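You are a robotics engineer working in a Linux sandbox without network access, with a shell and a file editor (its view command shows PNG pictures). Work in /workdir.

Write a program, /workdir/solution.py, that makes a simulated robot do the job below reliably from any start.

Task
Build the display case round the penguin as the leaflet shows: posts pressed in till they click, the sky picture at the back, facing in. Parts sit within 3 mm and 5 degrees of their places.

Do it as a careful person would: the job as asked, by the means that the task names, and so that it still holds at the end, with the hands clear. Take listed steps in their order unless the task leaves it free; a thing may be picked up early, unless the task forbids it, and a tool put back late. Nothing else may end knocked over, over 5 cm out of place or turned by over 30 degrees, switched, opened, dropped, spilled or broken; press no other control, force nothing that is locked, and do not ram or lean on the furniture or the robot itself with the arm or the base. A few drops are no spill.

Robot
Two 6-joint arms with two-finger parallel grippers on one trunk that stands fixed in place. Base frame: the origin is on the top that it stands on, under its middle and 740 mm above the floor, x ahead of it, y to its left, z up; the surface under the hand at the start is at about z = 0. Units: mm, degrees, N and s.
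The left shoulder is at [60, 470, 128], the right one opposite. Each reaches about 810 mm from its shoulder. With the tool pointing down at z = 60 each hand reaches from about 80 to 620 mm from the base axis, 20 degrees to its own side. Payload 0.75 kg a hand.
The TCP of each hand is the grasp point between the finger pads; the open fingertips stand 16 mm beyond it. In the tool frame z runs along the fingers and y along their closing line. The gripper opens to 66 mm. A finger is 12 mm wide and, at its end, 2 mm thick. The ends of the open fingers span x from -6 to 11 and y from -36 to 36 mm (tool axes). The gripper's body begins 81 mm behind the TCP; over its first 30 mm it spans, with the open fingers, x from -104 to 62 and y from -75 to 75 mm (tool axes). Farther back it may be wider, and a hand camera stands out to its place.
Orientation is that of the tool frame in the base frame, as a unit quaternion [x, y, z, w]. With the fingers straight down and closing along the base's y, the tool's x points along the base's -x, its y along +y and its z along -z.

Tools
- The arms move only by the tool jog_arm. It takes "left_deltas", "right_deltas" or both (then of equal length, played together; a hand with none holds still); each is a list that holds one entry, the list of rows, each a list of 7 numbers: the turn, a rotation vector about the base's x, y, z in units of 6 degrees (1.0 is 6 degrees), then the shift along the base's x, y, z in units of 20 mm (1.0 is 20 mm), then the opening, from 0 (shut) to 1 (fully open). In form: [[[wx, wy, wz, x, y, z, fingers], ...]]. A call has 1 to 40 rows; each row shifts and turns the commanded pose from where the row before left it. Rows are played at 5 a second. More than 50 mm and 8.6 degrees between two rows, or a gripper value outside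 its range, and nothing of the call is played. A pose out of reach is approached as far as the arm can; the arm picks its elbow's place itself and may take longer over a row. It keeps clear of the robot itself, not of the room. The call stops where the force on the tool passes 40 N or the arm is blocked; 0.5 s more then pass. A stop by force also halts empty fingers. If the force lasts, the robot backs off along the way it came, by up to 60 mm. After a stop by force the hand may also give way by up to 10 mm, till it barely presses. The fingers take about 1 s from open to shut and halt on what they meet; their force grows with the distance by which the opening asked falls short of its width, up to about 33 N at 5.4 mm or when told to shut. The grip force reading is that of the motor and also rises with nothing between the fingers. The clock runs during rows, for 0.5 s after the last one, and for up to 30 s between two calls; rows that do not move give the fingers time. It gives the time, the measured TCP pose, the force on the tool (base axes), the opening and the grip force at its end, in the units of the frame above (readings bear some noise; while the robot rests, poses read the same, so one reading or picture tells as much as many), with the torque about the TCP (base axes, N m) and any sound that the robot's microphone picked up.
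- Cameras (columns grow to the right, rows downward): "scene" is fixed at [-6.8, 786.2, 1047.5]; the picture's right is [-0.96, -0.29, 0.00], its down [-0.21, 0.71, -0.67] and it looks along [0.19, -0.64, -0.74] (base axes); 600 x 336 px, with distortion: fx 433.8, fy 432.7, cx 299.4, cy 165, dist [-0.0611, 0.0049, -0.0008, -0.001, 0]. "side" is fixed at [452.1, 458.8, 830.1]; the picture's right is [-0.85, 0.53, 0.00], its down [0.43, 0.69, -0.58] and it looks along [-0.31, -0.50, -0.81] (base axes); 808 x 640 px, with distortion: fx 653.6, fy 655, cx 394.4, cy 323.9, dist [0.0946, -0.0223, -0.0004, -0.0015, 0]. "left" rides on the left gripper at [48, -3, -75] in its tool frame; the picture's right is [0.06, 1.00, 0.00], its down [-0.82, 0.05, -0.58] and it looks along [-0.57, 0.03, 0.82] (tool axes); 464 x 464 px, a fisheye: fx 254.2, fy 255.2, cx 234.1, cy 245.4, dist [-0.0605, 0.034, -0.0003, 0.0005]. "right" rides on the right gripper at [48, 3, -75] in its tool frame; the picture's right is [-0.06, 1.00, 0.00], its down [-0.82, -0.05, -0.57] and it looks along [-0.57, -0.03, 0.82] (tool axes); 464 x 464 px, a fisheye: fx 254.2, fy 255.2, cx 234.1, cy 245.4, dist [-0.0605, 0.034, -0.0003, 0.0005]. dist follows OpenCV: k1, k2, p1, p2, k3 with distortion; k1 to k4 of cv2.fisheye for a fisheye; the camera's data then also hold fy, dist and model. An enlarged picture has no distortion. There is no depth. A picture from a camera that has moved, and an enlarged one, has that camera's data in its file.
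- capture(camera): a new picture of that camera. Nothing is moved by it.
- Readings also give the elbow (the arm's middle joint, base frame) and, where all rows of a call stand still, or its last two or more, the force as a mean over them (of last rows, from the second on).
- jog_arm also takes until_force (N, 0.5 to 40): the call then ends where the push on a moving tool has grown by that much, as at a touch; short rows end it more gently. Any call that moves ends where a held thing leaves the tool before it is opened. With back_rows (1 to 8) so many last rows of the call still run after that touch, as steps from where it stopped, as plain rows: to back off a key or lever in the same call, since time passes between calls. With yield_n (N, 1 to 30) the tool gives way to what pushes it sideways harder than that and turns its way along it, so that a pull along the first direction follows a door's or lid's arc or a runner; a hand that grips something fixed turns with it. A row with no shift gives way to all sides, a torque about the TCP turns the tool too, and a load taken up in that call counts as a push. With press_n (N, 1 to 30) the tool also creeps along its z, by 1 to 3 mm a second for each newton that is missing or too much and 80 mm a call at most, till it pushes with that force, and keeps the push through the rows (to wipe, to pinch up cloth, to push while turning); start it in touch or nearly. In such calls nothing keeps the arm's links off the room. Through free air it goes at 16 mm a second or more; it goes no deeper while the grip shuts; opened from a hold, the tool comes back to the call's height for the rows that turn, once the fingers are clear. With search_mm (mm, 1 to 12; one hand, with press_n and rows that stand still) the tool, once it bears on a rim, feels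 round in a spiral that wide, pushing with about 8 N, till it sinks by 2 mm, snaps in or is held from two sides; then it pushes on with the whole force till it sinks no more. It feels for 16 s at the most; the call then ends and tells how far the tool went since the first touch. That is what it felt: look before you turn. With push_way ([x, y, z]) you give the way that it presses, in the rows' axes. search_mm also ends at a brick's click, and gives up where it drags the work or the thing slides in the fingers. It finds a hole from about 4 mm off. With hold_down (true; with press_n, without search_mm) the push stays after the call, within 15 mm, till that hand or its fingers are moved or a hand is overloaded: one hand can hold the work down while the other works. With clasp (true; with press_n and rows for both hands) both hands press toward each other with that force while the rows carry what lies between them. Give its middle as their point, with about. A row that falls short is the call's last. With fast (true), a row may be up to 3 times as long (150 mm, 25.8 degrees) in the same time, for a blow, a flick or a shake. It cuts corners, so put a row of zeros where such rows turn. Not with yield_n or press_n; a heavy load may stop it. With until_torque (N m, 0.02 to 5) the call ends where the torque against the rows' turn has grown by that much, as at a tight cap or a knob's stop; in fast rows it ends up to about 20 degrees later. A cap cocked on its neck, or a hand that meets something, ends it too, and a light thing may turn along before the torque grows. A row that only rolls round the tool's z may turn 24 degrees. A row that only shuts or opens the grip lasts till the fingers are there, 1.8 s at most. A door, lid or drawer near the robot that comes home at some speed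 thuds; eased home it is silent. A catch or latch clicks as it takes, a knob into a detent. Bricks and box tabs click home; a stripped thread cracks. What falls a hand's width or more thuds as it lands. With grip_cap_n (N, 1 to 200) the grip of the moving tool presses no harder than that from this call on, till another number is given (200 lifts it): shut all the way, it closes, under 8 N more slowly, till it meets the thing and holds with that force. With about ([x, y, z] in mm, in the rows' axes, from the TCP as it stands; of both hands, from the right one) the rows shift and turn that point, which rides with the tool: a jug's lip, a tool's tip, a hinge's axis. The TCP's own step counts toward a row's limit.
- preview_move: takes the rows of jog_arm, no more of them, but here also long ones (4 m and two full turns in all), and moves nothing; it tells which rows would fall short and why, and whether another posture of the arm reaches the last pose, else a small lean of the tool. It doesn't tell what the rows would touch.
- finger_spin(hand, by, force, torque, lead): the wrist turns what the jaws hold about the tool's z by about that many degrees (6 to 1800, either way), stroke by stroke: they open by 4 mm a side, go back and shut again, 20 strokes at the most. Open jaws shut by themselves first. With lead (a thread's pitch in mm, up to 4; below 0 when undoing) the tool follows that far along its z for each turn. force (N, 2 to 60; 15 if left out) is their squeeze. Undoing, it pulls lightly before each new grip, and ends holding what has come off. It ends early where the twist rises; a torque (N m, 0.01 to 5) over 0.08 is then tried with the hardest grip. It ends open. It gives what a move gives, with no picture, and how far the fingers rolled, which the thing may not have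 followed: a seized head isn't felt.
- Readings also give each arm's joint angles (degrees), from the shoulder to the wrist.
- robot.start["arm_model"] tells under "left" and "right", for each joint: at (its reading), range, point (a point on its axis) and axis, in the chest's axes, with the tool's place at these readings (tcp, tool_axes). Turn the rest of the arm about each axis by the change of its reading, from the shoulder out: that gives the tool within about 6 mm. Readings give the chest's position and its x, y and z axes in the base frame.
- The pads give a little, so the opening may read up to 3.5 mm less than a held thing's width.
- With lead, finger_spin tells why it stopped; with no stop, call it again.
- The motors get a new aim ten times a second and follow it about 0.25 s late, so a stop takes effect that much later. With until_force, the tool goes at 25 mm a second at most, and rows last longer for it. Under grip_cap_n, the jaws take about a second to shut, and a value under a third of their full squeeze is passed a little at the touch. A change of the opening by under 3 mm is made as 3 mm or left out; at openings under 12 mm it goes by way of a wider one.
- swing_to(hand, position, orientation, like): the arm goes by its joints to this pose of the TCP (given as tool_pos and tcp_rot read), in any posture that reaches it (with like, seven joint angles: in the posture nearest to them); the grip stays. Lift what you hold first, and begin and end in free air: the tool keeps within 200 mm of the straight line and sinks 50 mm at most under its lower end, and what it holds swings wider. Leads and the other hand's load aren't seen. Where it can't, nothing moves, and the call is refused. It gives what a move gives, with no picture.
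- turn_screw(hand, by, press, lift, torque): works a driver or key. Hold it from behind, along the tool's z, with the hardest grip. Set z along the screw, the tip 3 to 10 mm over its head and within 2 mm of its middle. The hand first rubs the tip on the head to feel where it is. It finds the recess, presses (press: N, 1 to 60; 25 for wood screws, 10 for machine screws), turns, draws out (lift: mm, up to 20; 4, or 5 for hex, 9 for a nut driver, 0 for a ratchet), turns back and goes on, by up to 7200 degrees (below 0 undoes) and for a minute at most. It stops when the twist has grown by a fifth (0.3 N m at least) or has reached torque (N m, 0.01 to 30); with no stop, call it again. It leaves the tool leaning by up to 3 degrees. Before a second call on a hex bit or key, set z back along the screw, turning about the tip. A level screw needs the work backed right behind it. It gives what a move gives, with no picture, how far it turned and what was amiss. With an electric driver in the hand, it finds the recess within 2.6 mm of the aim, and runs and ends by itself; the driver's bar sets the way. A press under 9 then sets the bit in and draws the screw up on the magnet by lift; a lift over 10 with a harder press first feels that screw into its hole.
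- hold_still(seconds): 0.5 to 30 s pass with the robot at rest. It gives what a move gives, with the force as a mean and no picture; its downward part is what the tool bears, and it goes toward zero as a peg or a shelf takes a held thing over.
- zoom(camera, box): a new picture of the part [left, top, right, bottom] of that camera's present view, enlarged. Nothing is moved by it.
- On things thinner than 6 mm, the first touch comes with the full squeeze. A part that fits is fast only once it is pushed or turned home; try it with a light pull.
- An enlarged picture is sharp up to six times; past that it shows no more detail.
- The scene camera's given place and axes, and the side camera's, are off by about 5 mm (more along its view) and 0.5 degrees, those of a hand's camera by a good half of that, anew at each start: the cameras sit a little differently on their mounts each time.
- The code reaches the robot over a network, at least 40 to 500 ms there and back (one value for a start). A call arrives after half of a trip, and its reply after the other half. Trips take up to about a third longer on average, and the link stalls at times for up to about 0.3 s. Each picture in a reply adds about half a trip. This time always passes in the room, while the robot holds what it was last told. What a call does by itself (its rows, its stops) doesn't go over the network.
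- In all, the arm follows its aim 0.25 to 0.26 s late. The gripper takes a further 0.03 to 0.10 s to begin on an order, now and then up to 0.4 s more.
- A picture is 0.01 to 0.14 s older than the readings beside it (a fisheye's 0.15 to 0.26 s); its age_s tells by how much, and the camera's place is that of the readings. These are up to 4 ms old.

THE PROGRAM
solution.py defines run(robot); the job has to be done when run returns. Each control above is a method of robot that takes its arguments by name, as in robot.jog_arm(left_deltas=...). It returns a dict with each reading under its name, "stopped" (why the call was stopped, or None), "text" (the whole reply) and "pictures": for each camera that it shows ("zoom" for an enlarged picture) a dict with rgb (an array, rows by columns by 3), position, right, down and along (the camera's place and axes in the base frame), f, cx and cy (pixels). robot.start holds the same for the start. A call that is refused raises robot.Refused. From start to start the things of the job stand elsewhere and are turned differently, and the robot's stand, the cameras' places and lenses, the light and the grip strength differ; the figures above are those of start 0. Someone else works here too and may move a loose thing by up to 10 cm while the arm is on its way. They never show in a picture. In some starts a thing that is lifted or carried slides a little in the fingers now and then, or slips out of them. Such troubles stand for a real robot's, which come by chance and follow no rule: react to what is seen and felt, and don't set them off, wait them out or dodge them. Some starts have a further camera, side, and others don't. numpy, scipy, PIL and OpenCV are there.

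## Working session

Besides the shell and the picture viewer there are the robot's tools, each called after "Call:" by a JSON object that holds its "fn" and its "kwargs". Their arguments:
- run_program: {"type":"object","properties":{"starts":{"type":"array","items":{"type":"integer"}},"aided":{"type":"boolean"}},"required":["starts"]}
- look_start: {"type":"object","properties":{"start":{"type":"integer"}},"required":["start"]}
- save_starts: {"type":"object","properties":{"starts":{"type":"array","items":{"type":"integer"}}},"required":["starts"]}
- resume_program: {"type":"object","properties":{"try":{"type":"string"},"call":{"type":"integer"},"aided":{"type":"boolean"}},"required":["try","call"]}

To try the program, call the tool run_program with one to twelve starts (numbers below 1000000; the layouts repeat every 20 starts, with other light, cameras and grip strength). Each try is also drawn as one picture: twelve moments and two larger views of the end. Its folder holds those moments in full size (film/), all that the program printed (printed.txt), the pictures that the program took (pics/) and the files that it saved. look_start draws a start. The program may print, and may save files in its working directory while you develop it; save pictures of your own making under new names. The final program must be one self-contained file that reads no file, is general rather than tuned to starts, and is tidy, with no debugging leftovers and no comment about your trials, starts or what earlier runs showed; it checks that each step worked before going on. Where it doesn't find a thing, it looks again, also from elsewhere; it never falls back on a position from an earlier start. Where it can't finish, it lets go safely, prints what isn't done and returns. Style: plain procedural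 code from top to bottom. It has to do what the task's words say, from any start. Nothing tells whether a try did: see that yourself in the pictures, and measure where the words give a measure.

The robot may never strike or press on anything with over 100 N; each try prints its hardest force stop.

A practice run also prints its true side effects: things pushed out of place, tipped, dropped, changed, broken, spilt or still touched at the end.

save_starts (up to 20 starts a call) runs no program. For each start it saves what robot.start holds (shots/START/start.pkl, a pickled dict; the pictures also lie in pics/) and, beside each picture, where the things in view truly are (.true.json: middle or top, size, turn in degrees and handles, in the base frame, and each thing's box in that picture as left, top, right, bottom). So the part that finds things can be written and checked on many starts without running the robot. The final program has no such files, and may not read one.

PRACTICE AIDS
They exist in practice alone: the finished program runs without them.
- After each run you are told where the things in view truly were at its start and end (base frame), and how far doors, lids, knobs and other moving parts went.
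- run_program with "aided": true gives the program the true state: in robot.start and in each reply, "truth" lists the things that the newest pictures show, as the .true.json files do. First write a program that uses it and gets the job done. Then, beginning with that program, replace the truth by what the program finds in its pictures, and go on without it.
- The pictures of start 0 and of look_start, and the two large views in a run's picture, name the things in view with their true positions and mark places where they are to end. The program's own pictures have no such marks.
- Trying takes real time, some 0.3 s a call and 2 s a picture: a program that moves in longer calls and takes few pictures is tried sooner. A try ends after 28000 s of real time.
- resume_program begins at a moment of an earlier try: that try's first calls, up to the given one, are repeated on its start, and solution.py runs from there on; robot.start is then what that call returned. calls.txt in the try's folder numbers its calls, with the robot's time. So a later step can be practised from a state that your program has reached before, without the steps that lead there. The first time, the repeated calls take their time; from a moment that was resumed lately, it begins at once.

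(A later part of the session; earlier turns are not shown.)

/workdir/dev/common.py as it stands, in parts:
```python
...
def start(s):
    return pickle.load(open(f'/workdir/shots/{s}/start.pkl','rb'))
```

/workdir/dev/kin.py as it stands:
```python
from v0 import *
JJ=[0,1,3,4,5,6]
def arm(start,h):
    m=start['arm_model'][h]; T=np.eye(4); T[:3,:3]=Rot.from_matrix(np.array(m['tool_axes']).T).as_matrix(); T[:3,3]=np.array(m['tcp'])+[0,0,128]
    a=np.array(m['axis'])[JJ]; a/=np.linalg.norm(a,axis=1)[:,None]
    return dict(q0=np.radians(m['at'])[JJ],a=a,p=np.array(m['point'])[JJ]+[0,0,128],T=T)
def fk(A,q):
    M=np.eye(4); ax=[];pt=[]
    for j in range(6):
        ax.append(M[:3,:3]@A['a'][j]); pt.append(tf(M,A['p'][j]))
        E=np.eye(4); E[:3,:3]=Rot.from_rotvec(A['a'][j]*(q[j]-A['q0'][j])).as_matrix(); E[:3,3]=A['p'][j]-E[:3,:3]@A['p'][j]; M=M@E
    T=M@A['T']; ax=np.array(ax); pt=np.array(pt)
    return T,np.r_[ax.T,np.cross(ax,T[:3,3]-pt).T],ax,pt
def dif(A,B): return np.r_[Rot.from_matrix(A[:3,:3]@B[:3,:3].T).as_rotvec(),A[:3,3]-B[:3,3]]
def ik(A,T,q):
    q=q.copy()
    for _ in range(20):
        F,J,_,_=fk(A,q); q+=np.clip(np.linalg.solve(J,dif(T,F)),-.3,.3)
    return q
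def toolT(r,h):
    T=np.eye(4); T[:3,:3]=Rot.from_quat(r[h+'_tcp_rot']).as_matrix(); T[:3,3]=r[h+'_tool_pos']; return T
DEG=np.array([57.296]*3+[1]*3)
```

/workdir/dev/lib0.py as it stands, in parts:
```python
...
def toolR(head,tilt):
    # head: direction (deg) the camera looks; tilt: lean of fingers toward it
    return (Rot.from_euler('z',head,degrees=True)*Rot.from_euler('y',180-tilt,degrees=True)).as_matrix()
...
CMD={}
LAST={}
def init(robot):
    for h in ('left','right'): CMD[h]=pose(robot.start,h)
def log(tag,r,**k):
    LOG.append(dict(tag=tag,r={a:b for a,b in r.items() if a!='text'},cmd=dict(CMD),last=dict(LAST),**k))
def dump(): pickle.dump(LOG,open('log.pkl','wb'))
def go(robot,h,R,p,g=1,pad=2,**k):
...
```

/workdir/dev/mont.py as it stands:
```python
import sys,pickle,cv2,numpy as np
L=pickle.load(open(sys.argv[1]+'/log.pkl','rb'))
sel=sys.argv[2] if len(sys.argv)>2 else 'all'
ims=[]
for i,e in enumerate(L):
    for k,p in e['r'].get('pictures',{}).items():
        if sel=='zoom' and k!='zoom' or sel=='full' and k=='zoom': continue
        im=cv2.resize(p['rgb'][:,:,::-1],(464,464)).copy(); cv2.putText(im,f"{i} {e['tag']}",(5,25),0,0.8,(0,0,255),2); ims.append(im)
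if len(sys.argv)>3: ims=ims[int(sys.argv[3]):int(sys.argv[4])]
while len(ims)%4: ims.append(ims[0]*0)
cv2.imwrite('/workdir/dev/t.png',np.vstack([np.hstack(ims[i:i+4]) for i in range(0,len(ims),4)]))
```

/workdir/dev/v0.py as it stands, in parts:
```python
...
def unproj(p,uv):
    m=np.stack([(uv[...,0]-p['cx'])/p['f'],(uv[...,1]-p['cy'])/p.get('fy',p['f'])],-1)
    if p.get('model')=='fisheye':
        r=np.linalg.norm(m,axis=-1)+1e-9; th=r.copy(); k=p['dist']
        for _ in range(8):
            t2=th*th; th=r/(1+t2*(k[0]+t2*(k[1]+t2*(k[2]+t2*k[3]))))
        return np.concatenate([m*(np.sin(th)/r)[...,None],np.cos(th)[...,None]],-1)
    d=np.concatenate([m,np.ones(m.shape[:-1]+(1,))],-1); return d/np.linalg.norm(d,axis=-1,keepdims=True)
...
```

View /workdir/dev/t.png

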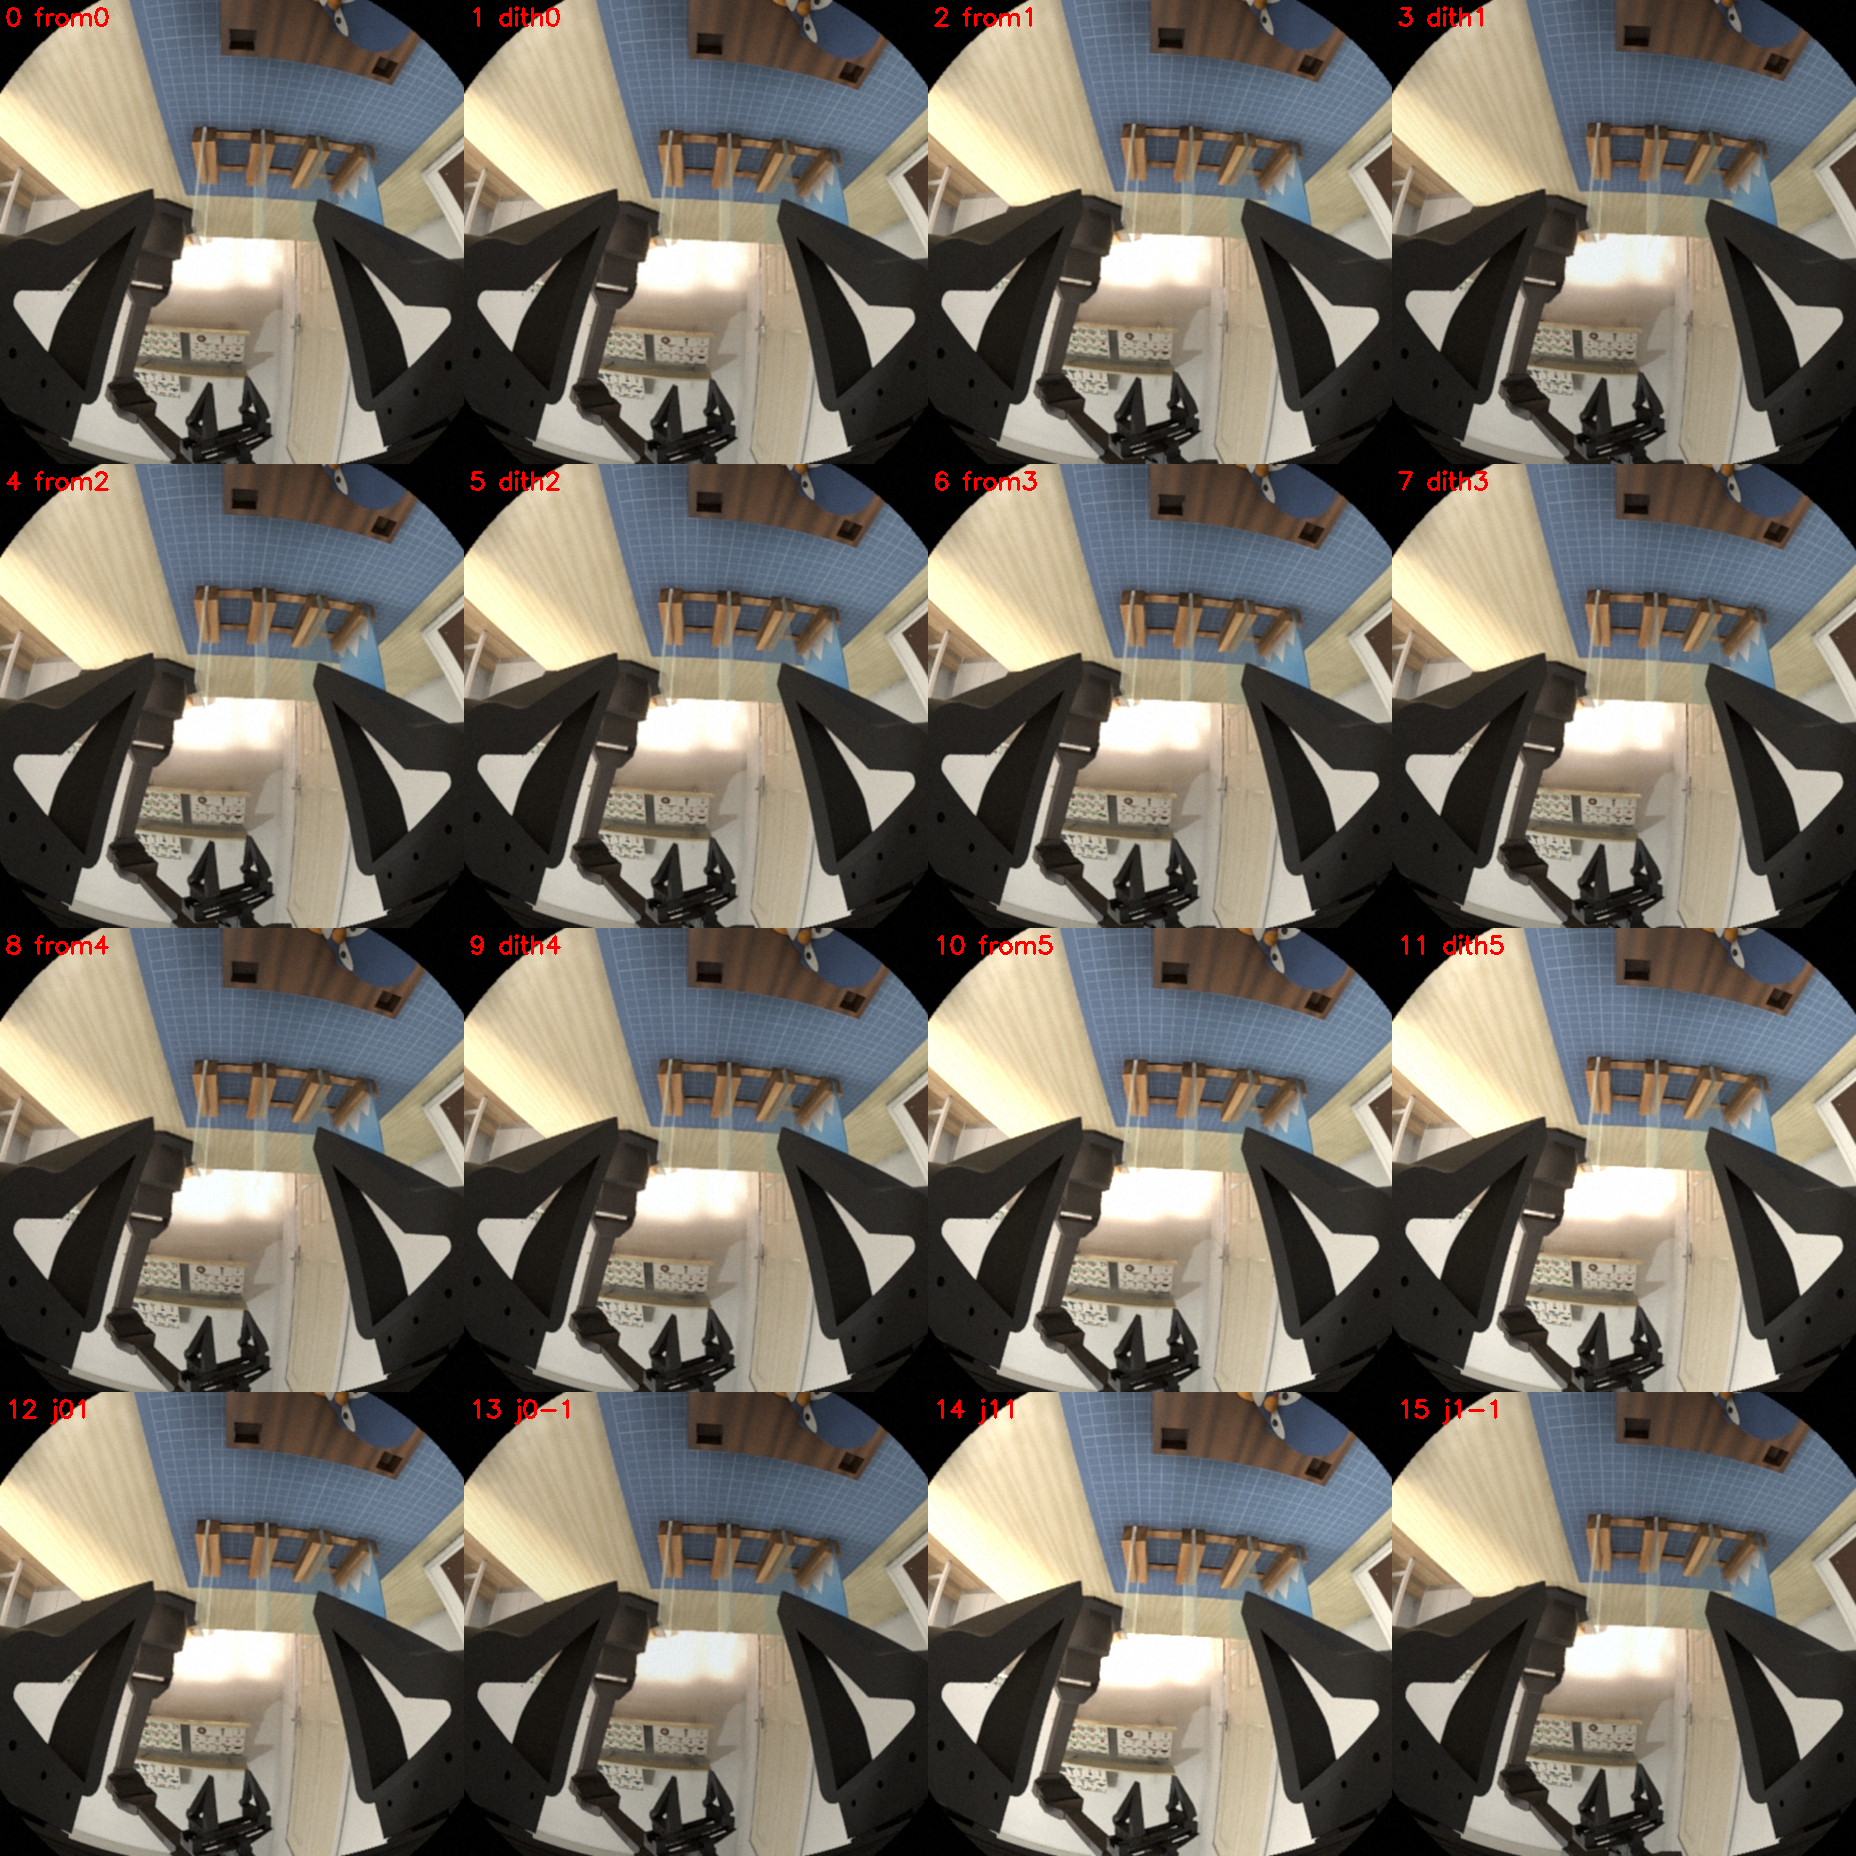

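```bash
cd /workdir; python3 dev/mont.py runs/007_start15 all 24 40
```

```text
(no output)
```

View /workdir/dev/t.png

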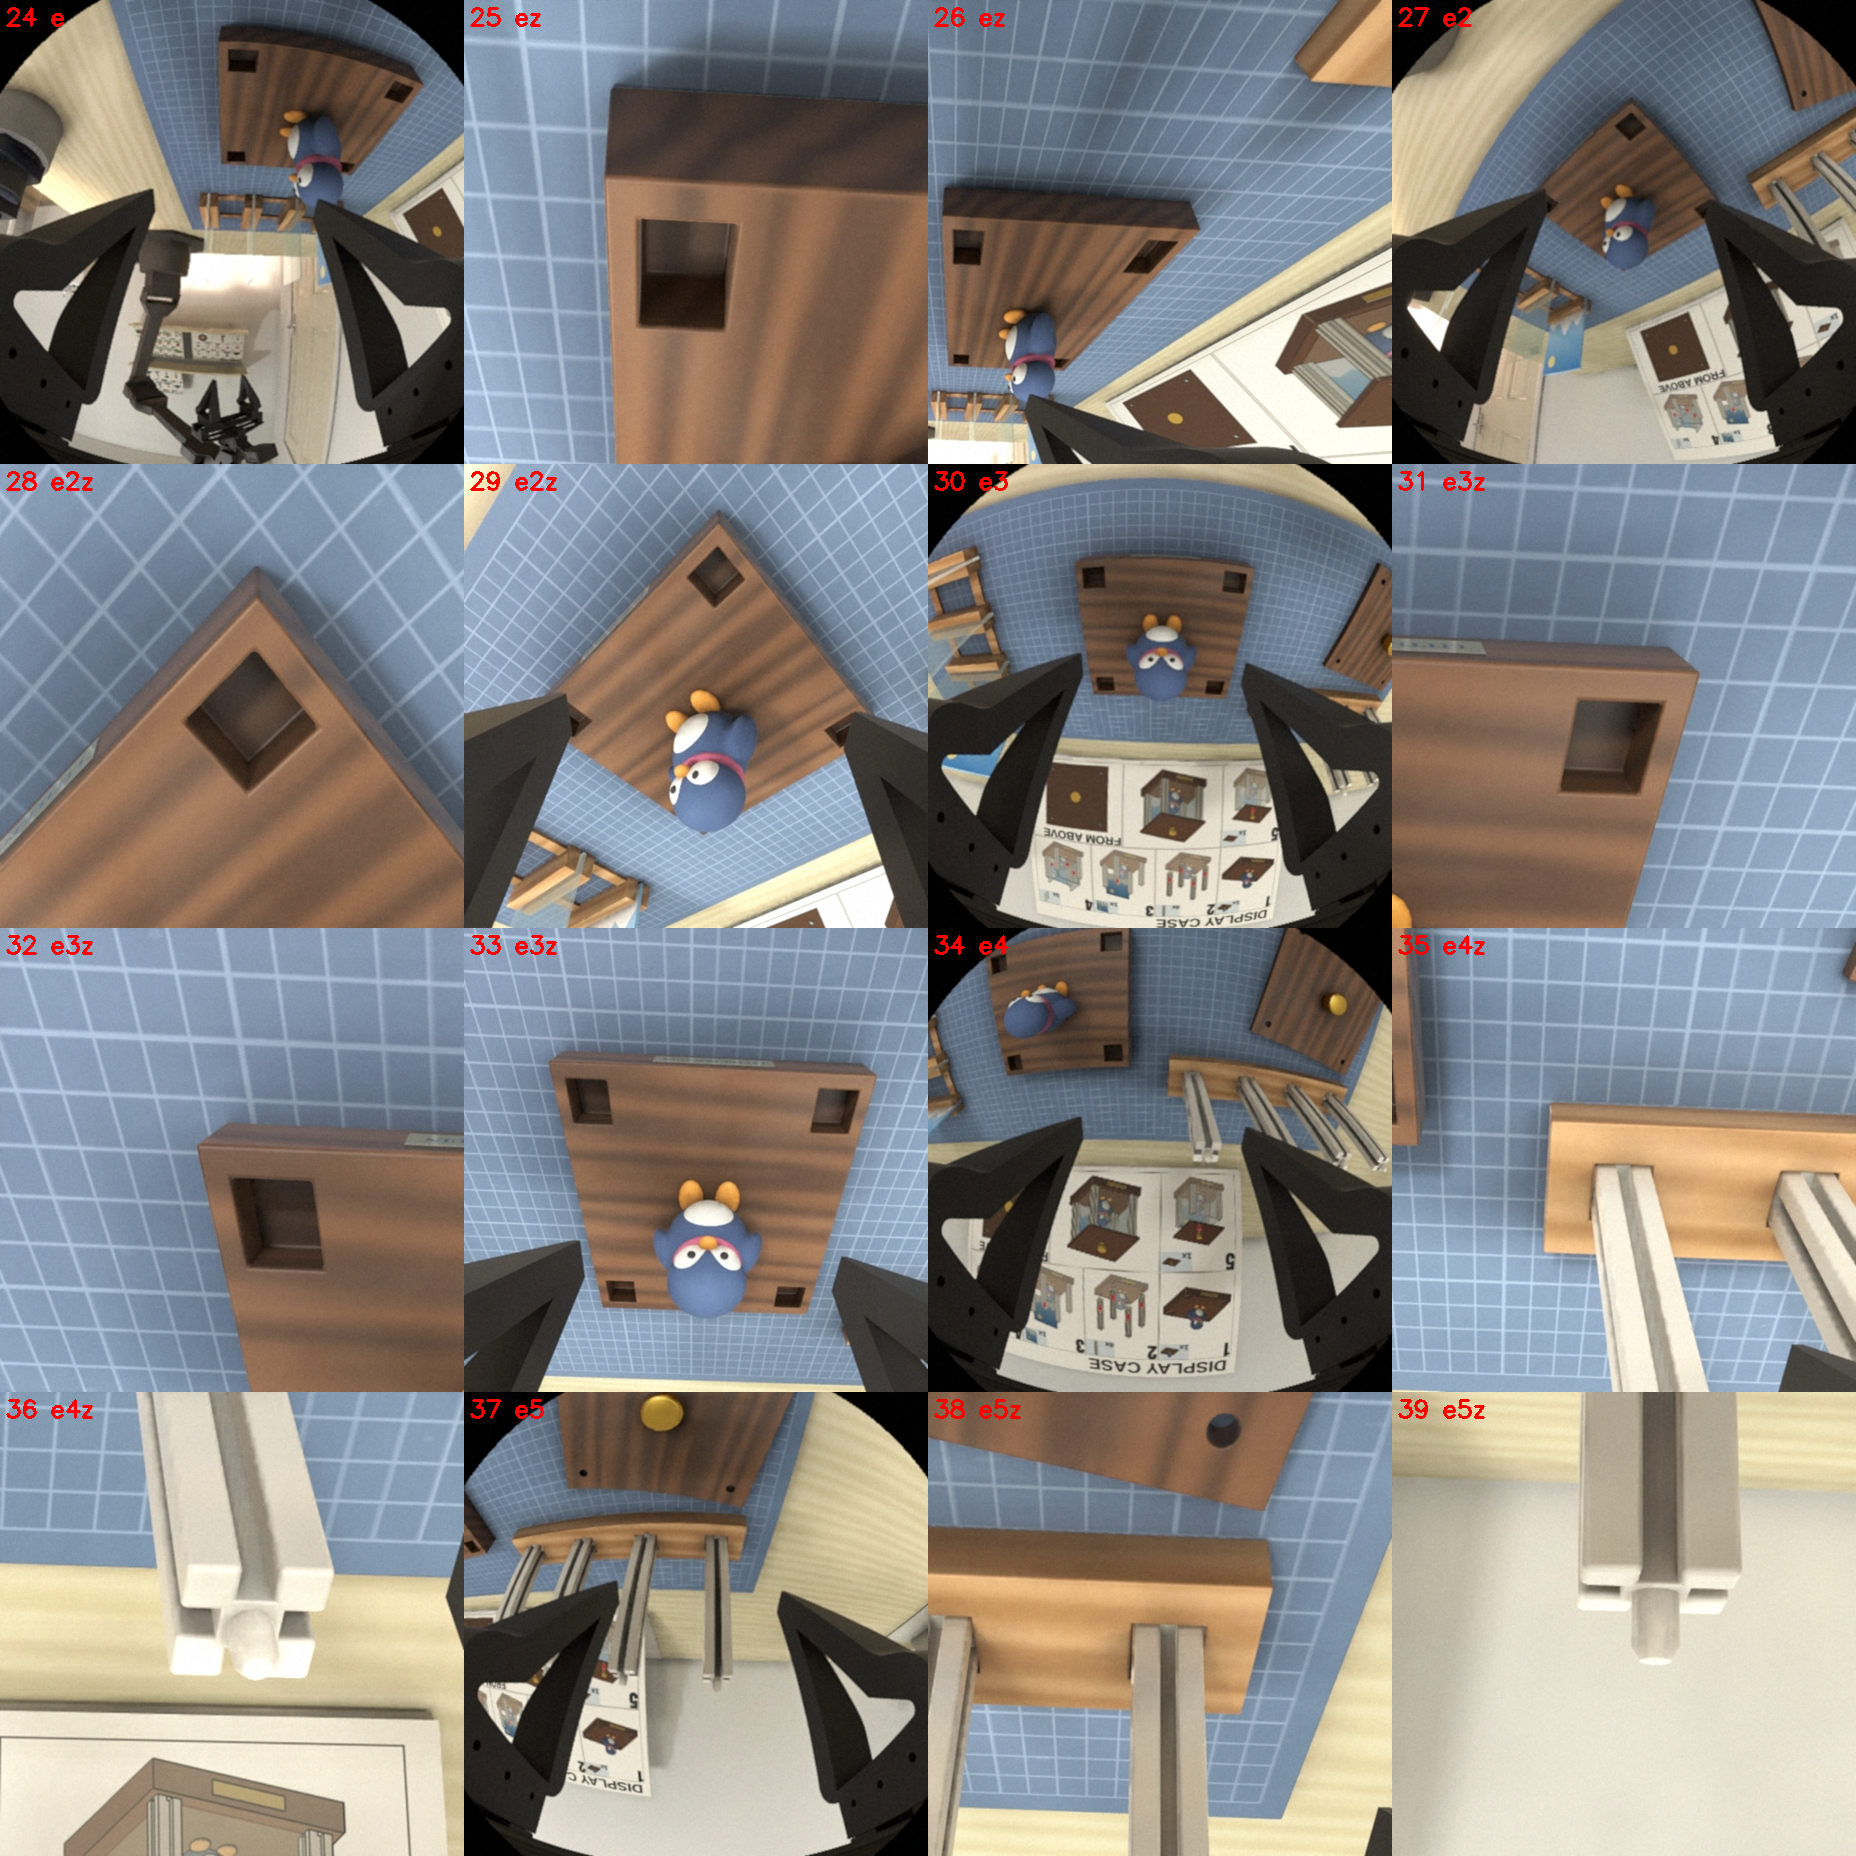

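```bash
cd /workdir/dev; cat > t7.py <<'E'
from v2 import *
L=pickle.load(open('/workdir/runs/007_start15/log.pkl','rb')); PO=pickle.load(open('poses007.pkl','rb'))
pic=lambda i:list(L[i]['r']['pictures'].values())[0]
def ray(i,uv): return PO[i][:3,3],PO[i][:3,:3]@unproj(pic(i),np.array(uv,float))
def tri(*obs):
    A=np.zeros((3,3));b=np.zeros(3); R=[ray(*o) for o in obs]
    for o,d in R: M=np.eye(3)-np.outer(d,d); A+=M; b+=M@o
    X=np.linalg.solve(A,b); return X,[round(float(np.linalg.norm(np.cross(X-o,d))),2) for o,d in R]
def onz(i,uv,z):
    o,d=ray(i,uv); return o+d*(z-o[2])/d[2]
if __name__=='__main__':
  print('top',tri((28,(257,134)),(31,(306,209))),'bot',tri((28,(258,103)),(31,(276,183))))
  for a,b in [((255,187),(273,237)),((186,257),(184,234)),((318,263),(253,332)),((248,329),(168,329))]: print(tri((28,a),(31,b)))
  for z in (25,26,27):
    print(z,[onz(28,u,z)[:2] for u in [(257,134),(255,187),(186,257),(318,263),(248,329)]])
    print(z,[onz(31,u,z)[:2] for u in [(306,209),(273,237),(184,234),(253,332),(168,329)]])
    print(z,[onz(25,u,z)[:2] for u in [(142,176),(173,218),(174,328),(276,223),(264,331)]])
  print(onz(28,(258,103),9),onz(31,(276,183),9),onz(25,(148,88),9))
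  for i in (24,27,30,34,37): print(i,PO[i][:3,3])
E
python3 t7.py
```

```text
top (array([-65.49,  65.63,  30.7 ]), [0.1, 0.1]) bot (array([-65.34,  65.7 ,   8.89]), [0.32, 0.32])
(array([-60.51,  60.45,  31.75]), [0.45, 0.45])
(array([-59.94,  43.52,  29.41]), [0.37, 0.37])
(array([-44.24,  60.99,  33.95]), [0.01, 0.01])
(array([-43.39,  43.74,  31.63]), [0.03, 0.03])
25 [array([-64.38,  64.77]), array([-58.67,  59.2 ]), array([-58.66,  42.29]), array([-41.58,  59.39]), array([-41.38,  41.93])]
25 [array([-64.46,  67.72]), array([-59.44,  62.73]), array([-59.32,  44.59]), array([-41.37,  64.09]), array([-41.28,  45.38])]
25 [array([-65.78,  72.64]), array([-60.64,  67.15]), array([-60.49,  48.87]), array([-42.55,  67.24]), array([-42.18,  49.17])]
26 [array([-64.56,  64.92]), array([-58.87,  59.38]), array([-58.86,  42.56]), array([-41.88,  59.56]), array([-41.67,  42.2 ])]
26 [array([-64.66,  67.36]), array([-59.67,  62.39]), array([-59.54,  44.34]), array([-41.69,  63.75]), array([-41.61,  45.13])]
26 [array([-65.71,  73.2 ]), array([-60.6 ,  67.74]), array([-60.46,  49.59]), array([-42.65,  67.83]), array([-42.28,  49.89])]
27 [array([-64.73,  65.07]), array([-59.08,  59.56]), array([-59.07,  42.83]), array([-42.17,  59.74]), array([-41.97,  42.48])]
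27 [array([-64.86,  66.99]), array([-59.89,  62.05]), array([-59.77,  44.1 ]), array([-42.01,  63.4 ]), array([-41.93,  44.88])]
27 [array([-65.63,  73.75]), array([-60.56,  68.34]), array([-60.42,  50.32]), array([-42.74,  68.42]), array([-42.38,  50.62])]
[-65.04  65.69   9.  ] [-65.68  65.66   9.  ] [-65.4   75.41   9.  ]
24 [-55.52 146.77 159.61]
27 [-97.34  93.   213.18]
30 [-101.68   -0.99  212.31]
34 [-18.67  94.29 250.47]
37 [-60.82 277.25 172.36]
```

```bash
cd /workdir/dev; python3 - <<'E'
import pickle
L=pickle.load(open('/workdir/runs/007_start15/log.pkl','rb'))
print(L[24]['last']); p=L[24]['r']['pictures']['left']; print({k:v for k,v in p.items() if k!='rgb'})
E
cat ../solution.py | tail -50; ls -la ../runs/008_start*/; tail -5 ../runs/008_start7/calls.txt
```

```text
{'stopped': None, 'text': 'clock: 130.0\nleft_tool_pos: [221.7, 53.2, 134.0]\nleft_tcp_rot: [0.666, 0.662, -0.249, 0.238]\nleft_wrist_force: [0.2, 0.0, 1.9]\nleft_mean force: [0.53, -0.27, 1.99]\nleft_moment: [0.08, 0.06, -0.08]\nleft_gripper_width: 66.1\nleft_grasp_force: 0.0\nleft_joint angles: [60.2, 1.3, 0.0, 116.6, 38.9, 32.3, -58.2]\nleft_elbow: [92.9, 412.0, 426.9]\nright_tool_pos: [229.3, -330.0, 305.9]\nright_tcp_rot: [-0.382, 0.924, 0.008, -0.002]\nright_wrist_force: [0.0, -0.5, 0.9]\nright_mean force: [0.11, 0.35, -0.1]\nright_moment: [-0.01, -0.02, 0.01]\nright_gripper_width: 66.1\nright_grasp_force: 0.1\nright_joint angles: [38.7, -24.3, 0.0, 98.9, 1.0, 105.5, -6.0]\nright_elbow: [6.0, -513.0, 426.0]\nchest position: [-0.1, 0.1, 127.9]\nchest axes: [[1.0, 0.0, 0.0], [0.0, 1.0, 0.0], [0.0, 0.0, 1.0]]', 'clock': 130.0, 'left_tool_pos': [221.7, 53.2, 134.0], 'left_tcp_rot': [0.666, 0.662, -0.249, 0.238], 'left_wrist_force': [0.2, 0.0, 1.9], 'left_mean force': [0.53, -0.27, 1.99], 'left_moment':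 [0.08, 0.06, -0.08], 'left_gripper_width': 66.1, 'left_grasp_force': 0.0, 'left_joint angles': [60.2, 1.3, 0.0, 116.6, 38.9, 32.3, -58.2], 'left_elbow': [92.9, 412.0, 426.9], 'right_tool_pos': [229.3, -330.0, 305.9], 'right_tcp_rot': [-0.382, 0.924, 0.008, -0.002], 'right_wrist_force': [0.0, -0.5, 0.9], 'right_mean force': [0.11, 0.35, -0.1], 'right_moment': [-0.01, -0.02, 0.01], 'right_gripper_width': 66.1, 'right_grasp_force': 0.1, 'right_joint angles': [38.7, -24.3, 0.0, 98.9, 1.0, 105.5, -6.0], 'right_elbow': [6.0, -513.0, 426.0], "right joints allow a turn about the tool's z of": [180.0, -160.0], 'chest position': [-0.1, 0.1, 127.9], 'chest axes': [[1.0, 0.0, 0.0], [0.0, 1.0, 0.0], [0.0, 0.0, 1.0]], 'truth': [{'name': 'sky pane', 'centre': [370.0, -215.0, 68.0], 'size': [96.0, 3.0, 109.0], 'yaw': -90.0, 'tilt': 0, 'foot_top_z': [13.0, 122.0]}, {'name': 'clear pane', 'centre': [310.0, -215.0, 68.0], 'size': [96.0, 3.0, 109.0], 'yaw': -90.0, 'tilt': 0, 'foot_top_z': [13.0, 122.0]}, {'name': 'clear pane', 'centre': [250.0, -215.0, 68.0], 'size': [96.0, 3.0, 109.0], 'yaw': -90.0, 'tilt': 0, 'foot_top_z': [13.0, 122.0]}, {'name': 'clear pane', 'centre': [190.0, -215.0, 68.0], 'size': [96.0, 3.0, 109.0], 'yaw': -90.0, 'tilt': 0, 'foot_top_z': [13.0, 122.0]}, {'name': 'case lid', 'centre': [247.0, 255.0, 22.0], 'size': [132.0, 132.0, 26.0], 'yaw': -10.0, 'tilt': 0, 'foot_top_z': [9.0, 35.0]}, {'name': 'grooved corner post', 'centre': [355.0, 290.0, 75.0], 'size': [16.0, 16.0, 131.0], 'yaw': -90.0, 'tilt': 0, 'foot_top_z': [9.0, 140.0]}, {'name': 'grooved corner post', 'centre': [355.0, 235.0, 75.0], 'size': [16.0, 16.0, 131.0], 'yaw': -90.0, 'tilt': 0, 'foot_top_z': [9.0, 140.0]}, {'name': 'grooved corner post', 'centre': [355.0, 180.0, 75.0], 'size': [16.0, 16.0, 131.0],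 'yaw': -90.0, 'tilt': 0, 'foot_top_z': [9.0, 140.0]}, {'name': 'grooved corner post', 'centre': [355.0, 125.0, 75.0], 'size': [16.0, 16.0, 131.0], 'yaw': -90.0, 'tilt': 0, 'foot_top_z': [9.0, 140.0]}, {'name': 'penguin plinth', 'centre': [275.0, 0.0, 54.0], 'size': [132.0, 132.0, 89.0], 'yaw': -90.0, 'tilt': 0, 'foot_top_z': [9.0, 98.0]}, {'name': 'blue work board', 'centre': [295.0, 0.0, 16.0], 'size': [680.0, 300.0, 31.0], 'yaw': -90.0, 'tilt': 0, 'foot_top_z': [0.0, 31.0]}, {'name': 'display case leaflet', 'centre': [590.0, 2.0, 133.0], 'size': [420.0, 193.0, 265.0], 'yaw': -89.0, 'tilt': 0, 'foot_top_z': [0.0, 265.0]}], "left joints allow a turn about the tool's z of": [110.0, -230.0]}
{'position': array([221.2, 138.3, 160. ]), 'right': array([ 0.9981,  0.0332, -0.052 ]), 'down': array([ 0.0588, -0.2516,  0.966 ]), 'along': array([ 0.019 , -0.9672, -0.253 ]), 'f': 254.2, 'cx': 234.1, 'cy': 245.4, 'fy': 255.2, 'dist': array([-0.0605,  0.034 , -0.0003,  0.0005]), 'model': 'fisheye', 'age_s': 0.163}
        E=np.eye(4); E[:3,:3]=Rot.from_rotvec(A['a'][j]*(q[j]-A['q0'][j])).as_matrix(); E[:3,3]=A['p'][j]-E[:3,:3]@A['p'][j]; M=M@E
    T=M@A['T']; ax=np.array(ax); pt=np.array(pt)
    return T,np.r_[ax.T,np.cross(ax,T[:3,3]-pt).T],ax,pt
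def dif(A,B): return np.r_[Rot.from_matrix(A[:3,:3]@B[:3,:3].T).as_rotvec(),A[:3,3]-B[:3,3]]
def ik(A,T,q):
    q=q.copy()
    for _ in range(20):
        F,J,_,_=fk(A,q); q+=np.clip(np.linalg.solve(J,dif(T,F)),-.3,.3)
    return q
def toolT(r,h):
    T=np.eye(4); T[:3,:3]=Rot.from_quat(r[h+'_tcp_rot']).as_matrix(); T[:3,3]=r[h+'_tool_pos']; return T
DEG=np.array([57.296]*3+[1]*3)
def run(robot):
    init(robot); t0=time.time(); S=robot.start
    P=np.array([t['centre'] for t in robot.start['truth'] if t['name']=='penguin plinth'][0]); P[2]=0
    A={h:arm(S,h) for h in ('left','right')}
    def upd(r): LAST.update({a:b for a,b in r.items() if a!='pictures'})
    def qread(h): return ik(A[h],toolT(LAST,h),np.radians(LAST[h+'_joint angles'])[JJ])
    cur={}
    def play(h,offs):
        # offs: joint offsets (deg) from the base command
        C=np.eye(4); C[:3,:3],C[:3,3]=CMD[h]; q=ik(A[h],C,np.radians(LAST[h+'_joint angles'])[JJ])
        Ts=[fk(A[h],q+np.radians(o))[0] for o in [cur.get(h,np.zeros(6))]+list(offs)]
        rows=[[*map(float,dif(b,a)*DEG/[6,6,6,20,20,20]),1] for a,b in zip(Ts,Ts[1:])]
        upd(robot.jog_arm(**{h+'_deltas':[rows]})); cur[h]=offs[-1]
        return np.degrees(qread(h)-q), toolT(LAST,h)[:3,3]-C[:3,3]
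    go(robot,'right',toolR(45,0),[230,-330,300])
    go(robot,'left',toolR(-45,0),P+[0,150,260])
    sg=np.array([1,-1,1,1,1,1.]); Z=np.zeros(6)
    for h,R,p in [('left',toolR(-90,40),[80,235,200]),('left',toolR(-90,40),[52,-52,190]),('left',toolR(-45,0),[-20,280,280]),('right',toolR(90,35),[52,0,237])]:
        go(robot,h,R,P+p)
        a=sg*[1,1.8,2,3,3,3]
        ep=play(h,[a/2,a,a,a])[0]-a; em=play(h,[0*a,-a,-a,-a])[0]+a
        ep2=play(h,[0*a,a,a,a])[0]-a
        d=(em-ep)/2*sg; b=(em+ep)/2
        print(h,p,'delta',d,'bias',b,'rep',ep2-ep)
        if p[2] in (280,200): play(h,[Z]); continue
        for k in (1,1.5,2.2):
          for rep in (1,2):
            res=[]
            for s in (1,-1):
                play(h,[a*s/2,a*s,a*s,a*s,a*s/2,Z])
                env=np.r_[np.ones(6),np.linspace(1,.4,6)]*(-1)**np.arange(12)
                res.append(play(h,[sg*d*k*x for x in np.repeat(env,rep)]+[Z,Z]))
            print('  k',k,'rep',rep,'spread',(res[0][0]-res[1][0])*sg,res[0][1]-res[1][1],'mean',(res[0][0]+res[1][0])/2-b)
        res=[]
        for s in (1,-1):
            play(h,[a*s/2,a*s,a*s,a*s,a*s/2,Z]); res.append(play(h,[-s*sg*d]*4+[Z,Z]))
        print('  kick spread',(res[0][0]-res[1][0])*sg,res[0][1]-res[1][1],'mean',(res[0][0]+res[1][0])/2-b)
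    print(time.time()-t0,LAST['clock'])
../runs/008_start15/:
total 1280
drwxr-xr-x  4 agent agent    4096 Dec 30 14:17 .
drwxr-xr-x 11 agent agent    4096 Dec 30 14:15 ..
-rw-r--r--  1 agent agent    1397 Jan  1  1970 calls.txt
drwxr-xr-x  2 agent agent    4096 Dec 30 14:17 film
-rw-r--r--  1 agent agent 1275468 Jan  1  1970 film.png
drwxr-xr-x  2 agent agent    4096 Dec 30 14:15 pics
-rw-r--r--  1 agent agent    2253 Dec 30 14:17 printed.txt
-rw-r--r--  1 agent agent    7175 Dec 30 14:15 solution.py

../runs/008_start4/:
total 1344
drwxr-xr-x  4 agent agent    4096 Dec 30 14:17 .
drwxr-xr-x 11 agent agent    4096 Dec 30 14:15 ..
-rw-r--r--  1 agent agent    1398 Jan  1  1970 calls.txt
drwxr-xr-x  2 agent agent    4096 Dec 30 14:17 film
-rw-r--r--  1 agent agent 1343446 Jan  1  1970 film.png
drwxr-xr-x  2 agent agent    4096 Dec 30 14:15 pics
-rw-r--r--  1 agent agent    2259 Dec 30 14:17 printed.txt
-rw-r--r--  1 agent agent    7175 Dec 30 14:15 solution.py

../runs/008_start7/:
total 1292
drwxr-xr-x  4 agent agent    4096 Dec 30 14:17 .
drwxr-xr-x 11 agent agent    4096 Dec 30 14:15 ..
-rw-r--r--  1 agent agent    1398 Jan  1  1970 calls.txt
drwxr-xr-x  2 agent agent    4096 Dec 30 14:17 film
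-rw-r--r--  1 agent agent 1286990 Jan  1  1970 film.png
drwxr-xr-x  2 agent agent    4096 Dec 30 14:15 pics
-rw-r--r--  1 agent agent    2249 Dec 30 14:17 printed.txt
-rw-r--r--  1 agent agent    7175 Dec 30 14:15 solution.py
72 206.1 s jog_arm
73 208.0 s jog_arm
74 209.9 s jog_arm
75 211.8 s jog_arm
76 213.7 s jog_arm
```

```bash
cd /workdir; cat > dev/e9.py <<'E'
def run(robot):
    init(robot); t0=time.time(); S=robot.start
    P=np.array([t['centre'] for t in robot.start['truth'] if t['name']=='penguin plinth'][0]); P[2]=0
    A={h:arm(S,h) for h in ('left','right')}
    def upd(r): LAST.update({a:b for a,b in r.items() if a!='pictures'})
    def qread(h): return ik(A[h],toolT(LAST,h),np.radians(LAST[h+'_joint angles'])[JJ])
    cur={}; REC=[]
    def play(h,offs,tag=''):
        C=np.eye(4); C[:3,:3],C[:3,3]=CMD[h]; q=ik(A[h],C,np.radians(LAST[h+'_joint angles'])[JJ])
        Ts=[fk(A[h],q+np.radians(o))[0] for o in [cur.get(h,np.zeros(6))]+list(offs)]
        rows=[[*map(float,dif(b,a)*DEG/[6,6,6,20,20,20]),1] for a,b in zip(Ts,Ts[1:])]
        upd(robot.jog_arm(**{h+'_deltas':[rows]})); cur[h]=offs[-1]
        o=np.degrees(qread(h)-q)
        REC.append(dict(h=h,tag=tag,q=q,offs=np.array(offs),o=o,t=LAST['clock'],T=toolT(LAST,h),ang=LAST[h+'_joint angles'],F=LAST[h+'_wrist_force'],M=LAST[h+'_moment']))
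        return o
    go(robot,'right',toolR(45,0),[230,-330,300])
    go(robot,'left',toolR(-45,0),P+[0,150,260])
    sg=np.array([1,-1,1,1,1,1.]); Z=np.zeros(6); rng=np.random.default_rng(1)
    for h,R,p in [('left',toolR(-90,35),[52,-52,190]),('left',toolR(-45,0),[-20,280,280]),('right',toolR(90,20),[52,0,237])]:
        go(robot,h,R,P+p)
        if p[2]==280:
            for g in (1,.6,.25,0):
                go(robot,h,R,P+p,g,pad=6); log('g%.2f'%g,robot.capture(camera=h),hand=h)
                if g<.3: log('gz',robot.zoom(camera=h,box=[180,130,300,250]),hand=h)
            go(robot,h,R,P+p,1,pad=6)
            continue
        a=sg*[1,1.8,2,3,3,3]
        ep=play(h,[a/2,a,a,a])-a; em=play(h,[0*a,-a,-a,-a])+a
        ep2=play(h,[0*a,a,a,a])-a
        d=np.maximum((em-ep2)/2*sg,.15); b=(em+ep2)/2
        print(h,p,'delta',d,'bias',b,'rep',ep2-ep)
        o=play(h,[a/2,Z,Z]); u=Z.copy()
        for i in range(150):
            ch=rng.random(6)<.4
            u=np.where(ch,rng.uniform(-1.6,1.6,6)*d-.3*o,u)
            o=play(h,[np.where(ch,o-b+u,cur[h])],'id')
        play(h,[Z])
    pickle.dump(REC,open('rec.pkl','wb')); dump()
    print(time.time()-t0,LAST['clock'])
E
(cat dev/lib0.py dev/v0.py; grep -v '^from v0' dev/kin.py; cat dev/e9.py) > solution.py
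```

```text
(no output)
```

Call:
{"fn": "run_program", "kwargs": {"starts": [4,7,15,1], "aided": true}}

```text
start 4: the program ran to its end; ended at 312 s after 326 calls; force stops 0; side effects: none; picture: runs/009_start4/film.png
truly, at the start (base frame, mm): sky pane middle [370.0, -215.0, 68.0], turned -90.0 degrees; clear pane middle [310.0, -215.0, 68.0], turned -90.0 degrees; clear pane middle [250.0, -215.0, 68.0], turned -90.0 degrees; clear pane middle [190.0, -215.0, 68.0], turned -90.0 degrees; case lid middle [247.0, 302.0, 22.0], turned 169.0 degrees; grooved corner post middle [355.0, 290.0, 75.0], turned -90.0 degrees; grooved corner post middle [355.0, 235.0, 75.0], turned -90.0 degrees; grooved corner post middle [355.0, 180.0, 75.0], turned -90.0 degrees; grooved corner post middle [355.0, 125.0, 75.0], turned -90.0 degrees; penguin plinth middle [275.0, 0.0, 54.0], turned -90.0 degrees; blue work board middle [295.0, 0.0, 16.0], turned -90.0 degrees; display case leaflet middle [582.0, 33.0, 133.0], turned -90.0 degrees; clay doughnut middle [240.0, 580.0, 9.0], turned 90.0 degrees
truly, at the end (base frame, mm): sky pane middle [370.0, -215.0, 68.0], turned -90.0 degrees; clear pane middle [310.0, -215.0, 68.0], turned -90.0 degrees; clear pane middle [250.0, -215.0, 68.0], turned -90.0 degrees; clear pane middle [190.0, -215.0, 68.0], turned -90.0 degrees; case lid middle [247.0, 302.0, 22.0], turned 169.0 degrees; grooved corner post middle [355.0, 290.0, 75.0], turned -90.0 degrees; grooved corner post middle [355.0, 235.0, 75.0], turned -90.0 degrees; grooved corner post middle [355.0, 180.0, 75.0], turned -90.0 degrees; grooved corner post middle [355.0, 125.0, 75.0], turned -90.0 degrees; penguin plinth middle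 [275.0, 0.0, 54.0], turned -90.0 degrees; blue work board middle [295.0, 0.0, 16.0], turned -90.0 degrees; display case leaflet middle [582.0, 33.0, 133.0], turned -90.0 degrees; clay doughnut middle [240.0, 580.0, 9.0], turned 90.0 degrees
left [52, -52, 190] delta [0.15 0.72 0.38 0.24 0.15 0.15] bias [-0.38  0.94 -0.04  1.13  0.81 -0.68] rep [-0.04 -0.1  -0.02  0.1   0.29  0.19]
right [52, 0, 237] delta [0.15 0.61 0.15 0.15 0.47 0.15] bias [-0.46  1.38 -1.5   1.13  1.8  -0.17] rep [ 0.03 -0.22  0.6   0.24 -0.43 -0.14]
186.06082201004028 311.5

start 7: the program ran to its end; ended at 318 s after 326 calls; force stops 0; side effects: none; picture: runs/009_start7/film.png
truly, at the start (base frame, mm): sky pane middle [420.0, -265.0, 68.0], turned -90.0 degrees; clear pane middle [360.0, -265.0, 68.0], turned -90.0 degrees; clear pane middle [300.0, -265.0, 68.0], turned -90.0 degrees; clear pane middle [240.0, -265.0, 68.0], turned -90.0 degrees; case lid middle [263.0, 218.0, 22.0], turned 65.0 degrees; grooved corner post middle [405.0, 240.0, 75.0], turned -90.0 degrees; grooved corner post middle [405.0, 185.0, 75.0], turned -90.0 degrees; grooved corner post middle [405.0, 130.0, 75.0], turned -90.0 degrees; grooved corner post middle [405.0, 75.0, 75.0], turned -90.0 degrees; penguin plinth middle [325.0, -50.0, 54.0], turned -90.0 degrees; blue work board middle [345.0, -50.0, 16.0], turned -90.0 degrees; display case leaflet middle [628.0, 3.0, 133.0], turned -91.0 degrees
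truly, at the end (base frame, mm): sky pane middle [420.0, -265.0, 68.0], turned -90.0 degrees; clear pane middle [360.0, -265.0, 68.0], turned -90.0 degrees; clear pane middle [300.0, -265.0, 68.0], turned -90.0 degrees; clear pane middle [240.0, -265.0, 68.0], turned -90.0 degrees; case lid middle [263.0, 218.0, 22.0], turned 65.0 degrees; grooved corner post middle [405.0, 240.0, 75.0], turned -90.0 degrees; grooved corner post middle [405.0, 185.0, 75.0], turned -90.0 degrees; grooved corner post middle [405.0, 130.0, 75.0], turned -90.0 degrees; grooved corner post middle [405.0, 75.0, 75.0], turned -90.0 degrees; penguin plinth middle [325.0, -50.0, 54.0], turned -90.0 degrees; blue work board middle [345.0, -50.0, 16.0], turned -90.0 degrees; display case leaflet middle [628.0, 3.0, 133.0], turned -91.0 degrees; clay doughnut middle [290.0, 530.0, 9.0], turned 90.0 degrees
left [52, -52, 190] delta [0.15 0.15 0.15 0.33 1.2  0.2 ] bias [-0.33  3.04 -4.42  0.94  3.29  0.35] rep [ 0.22 -0.4   0.58 -0.26 -0.17 -0.03]
right [52, 0, 237] delta [0.15 0.59 0.15 0.32 0.46 0.15] bias [-0.55  1.37 -1.22  1.1   1.66 -0.16] rep [ 0.18 -0.1  -0.   -0.15  0.15  0.38]
190.28386449813843 318.2

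start 15: the program ran to its end; ended at 281 s after 326 calls; force stops 0; side effects: none; picture: runs/009_start15/film.png
truly, at the start (base frame, mm): sky pane middle [370.0, -215.0, 68.0], turned -90.0 degrees; clear pane middle [310.0, -215.0, 68.0], turned -90.0 degrees; clear pane middle [250.0, -215.0, 68.0], turned -90.0 degrees; clear pane middle [190.0, -215.0, 68.0], turned -90.0 degrees; case lid middle [247.0, 255.0, 22.0], turned -10.0 degrees; grooved corner post middle [355.0, 290.0, 75.0], turned -90.0 degrees; grooved corner post middle [355.0, 235.0, 75.0], turned -90.0 degrees; grooved corner post middle [355.0, 180.0, 75.0], turned -90.0 degrees; grooved corner post middle [355.0, 125.0, 75.0], turned -90.0 degrees; penguin plinth middle [275.0, 0.0, 54.0], turned -90.0 degrees; blue work board middle [295.0, 0.0, 16.0], turned -90.0 degrees; display case leaflet middle [590.0, 2.0, 133.0], turned -89.0 degrees; clay doughnut middle [240.0, 580.0, 9.0], turned 90.0 degrees
truly, at the end (base frame, mm): sky pane middle [370.0, -215.0, 68.0], turned -90.0 degrees; clear pane middle [310.0, -215.0, 68.0], turned -90.0 degrees; clear pane middle [250.0, -215.0, 68.0], turned -90.0 degrees; clear pane middle [190.0, -215.0, 68.0], turned -90.0 degrees; case lid middle [247.0, 255.0, 22.0], turned -10.0 degrees; grooved corner post middle [355.0, 290.0, 75.0], turned -90.0 degrees; grooved corner post middle [355.0, 235.0, 75.0], turned -90.0 degrees; grooved corner post middle [355.0, 180.0, 75.0], turned -90.0 degrees; grooved corner post middle [355.0, 125.0, 75.0], turned -90.0 degrees; penguin plinth middle [275.0, 0.0, 54.0], turned -90.0 degrees; blue work board middle [295.0, 0.0, 16.0], turned -90.0 degrees; display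 case leaflet middle [590.0, 2.0, 133.0], turned -89.0 degrees; clay doughnut middle [240.0, 580.0, 9.0], turned 90.0 degrees
left [52, -52, 190] delta [0.15 0.93 0.53 0.41 0.27 0.15] bias [-0.37  1.18 -0.35  0.91  0.98 -0.77] rep [ 0.19  0.27 -0.32 -0.41 -0.01 -0.1 ]
right [52, 0, 237] delta [0.15 0.59 0.15 0.15 0.41 0.22] bias [-0.41  1.2  -1.47  1.03  1.84 -0.11] rep [-0.11 -0.14  0.5   0.08 -0.08 -0.24]
171.34182024002075 280.7

start 1: the program crashed; ended at 222 s after 240 calls; force stops 0; side effects: none; picture: runs/009_start1/film.png
truly, at the start (base frame, mm): sky pane middle [420.0, -165.0, 68.0], turned -90.0 degrees; clear pane middle [360.0, -165.0, 68.0], turned -90.0 degrees; clear pane middle [300.0, -165.0, 68.0], turned -90.0 degrees; clear pane middle [240.0, -165.0, 68.0], turned -90.0 degrees; case lid middle [256.0, 329.0, 22.0], turned -93.0 degrees; grooved corner post middle [405.0, 340.0, 75.0], turned -90.0 degrees; grooved corner post middle [405.0, 285.0, 75.0], turned -90.0 degrees; grooved corner post middle [405.0, 230.0, 75.0], turned -90.0 degrees; grooved corner post middle [405.0, 175.0, 75.0], turned -90.0 degrees; penguin plinth middle [325.0, 50.0, 54.0], turned -90.0 degrees; blue work board middle [345.0, 50.0, 16.0], turned -90.0 degrees; display case leaflet middle [634.0, -26.0, 133.0], turned -90.0 degrees; clay doughnut middle [290.0, 630.0, 9.0], turned 90.0 degrees
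truly, at the end (base frame, mm): sky pane middle [420.0, -165.0, 68.0], turned -90.0 degrees; clear pane middle [360.0, -165.0, 68.0], turned -90.0 degrees; clear pane middle [300.0, -165.0, 68.0], turned -90.0 degrees; clear pane middle [240.0, -165.0, 68.0], turned -90.0 degrees; case lid middle [256.0, 329.0, 22.0], turned -93.0 degrees; grooved corner post middle [405.0, 340.0, 75.0], turned -90.0 degrees; grooved corner post middle [405.0, 285.0, 75.0], turned -90.0 degrees; grooved corner post middle [405.0, 230.0, 75.0], turned -90.0 degrees; grooved corner post middle [405.0, 175.0, 75.0], turned -90.0 degrees; penguin plinth middle [325.0, 50.0, 54.0], turned -90.0 degrees; blue work board middle [345.0, 50.0, 16.0], turned -90.0 degrees; display case leaflet middle [634.0, -26.0, 133.0], turned -90.0 degrees; clay doughnut middle [290.0, 630.0, 9.0], turned 90.0 degrees
left [52, -52, 190] delta [0.15 0.8  0.33 0.15 0.28 0.27] bias [-0.2   1.07  0.17  0.92  0.54 -0.54] rep [ 0.27 -0.06  0.43  0.12 -0.34  0.05]
right [52, 0, 237] delta [0.15 0.15 0.15 1.13 0.15 1.84] bias [-0.86 -0.46  1.64  3.64 -1.16  8.47] rep [-0.04  0.39 -0.62 -0.75  2.85 -1.25]
Traceback (most recent call last):
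  File "solution.py", line 129, in run
    o=play(h,[np.where(ch,o-b+u,cur[h])],'id')
  File "solution.py", line 105, in play
    upd(robot.jog_arm(**{h+'_deltas':[rows]})); cur[h]=offs[-1]
        ~~~~~~~~~~~~~^^^^^^^^^^^^^^^^^^^^^^^^
Refused: row 1 steps farther than a row can; nothing moved
```

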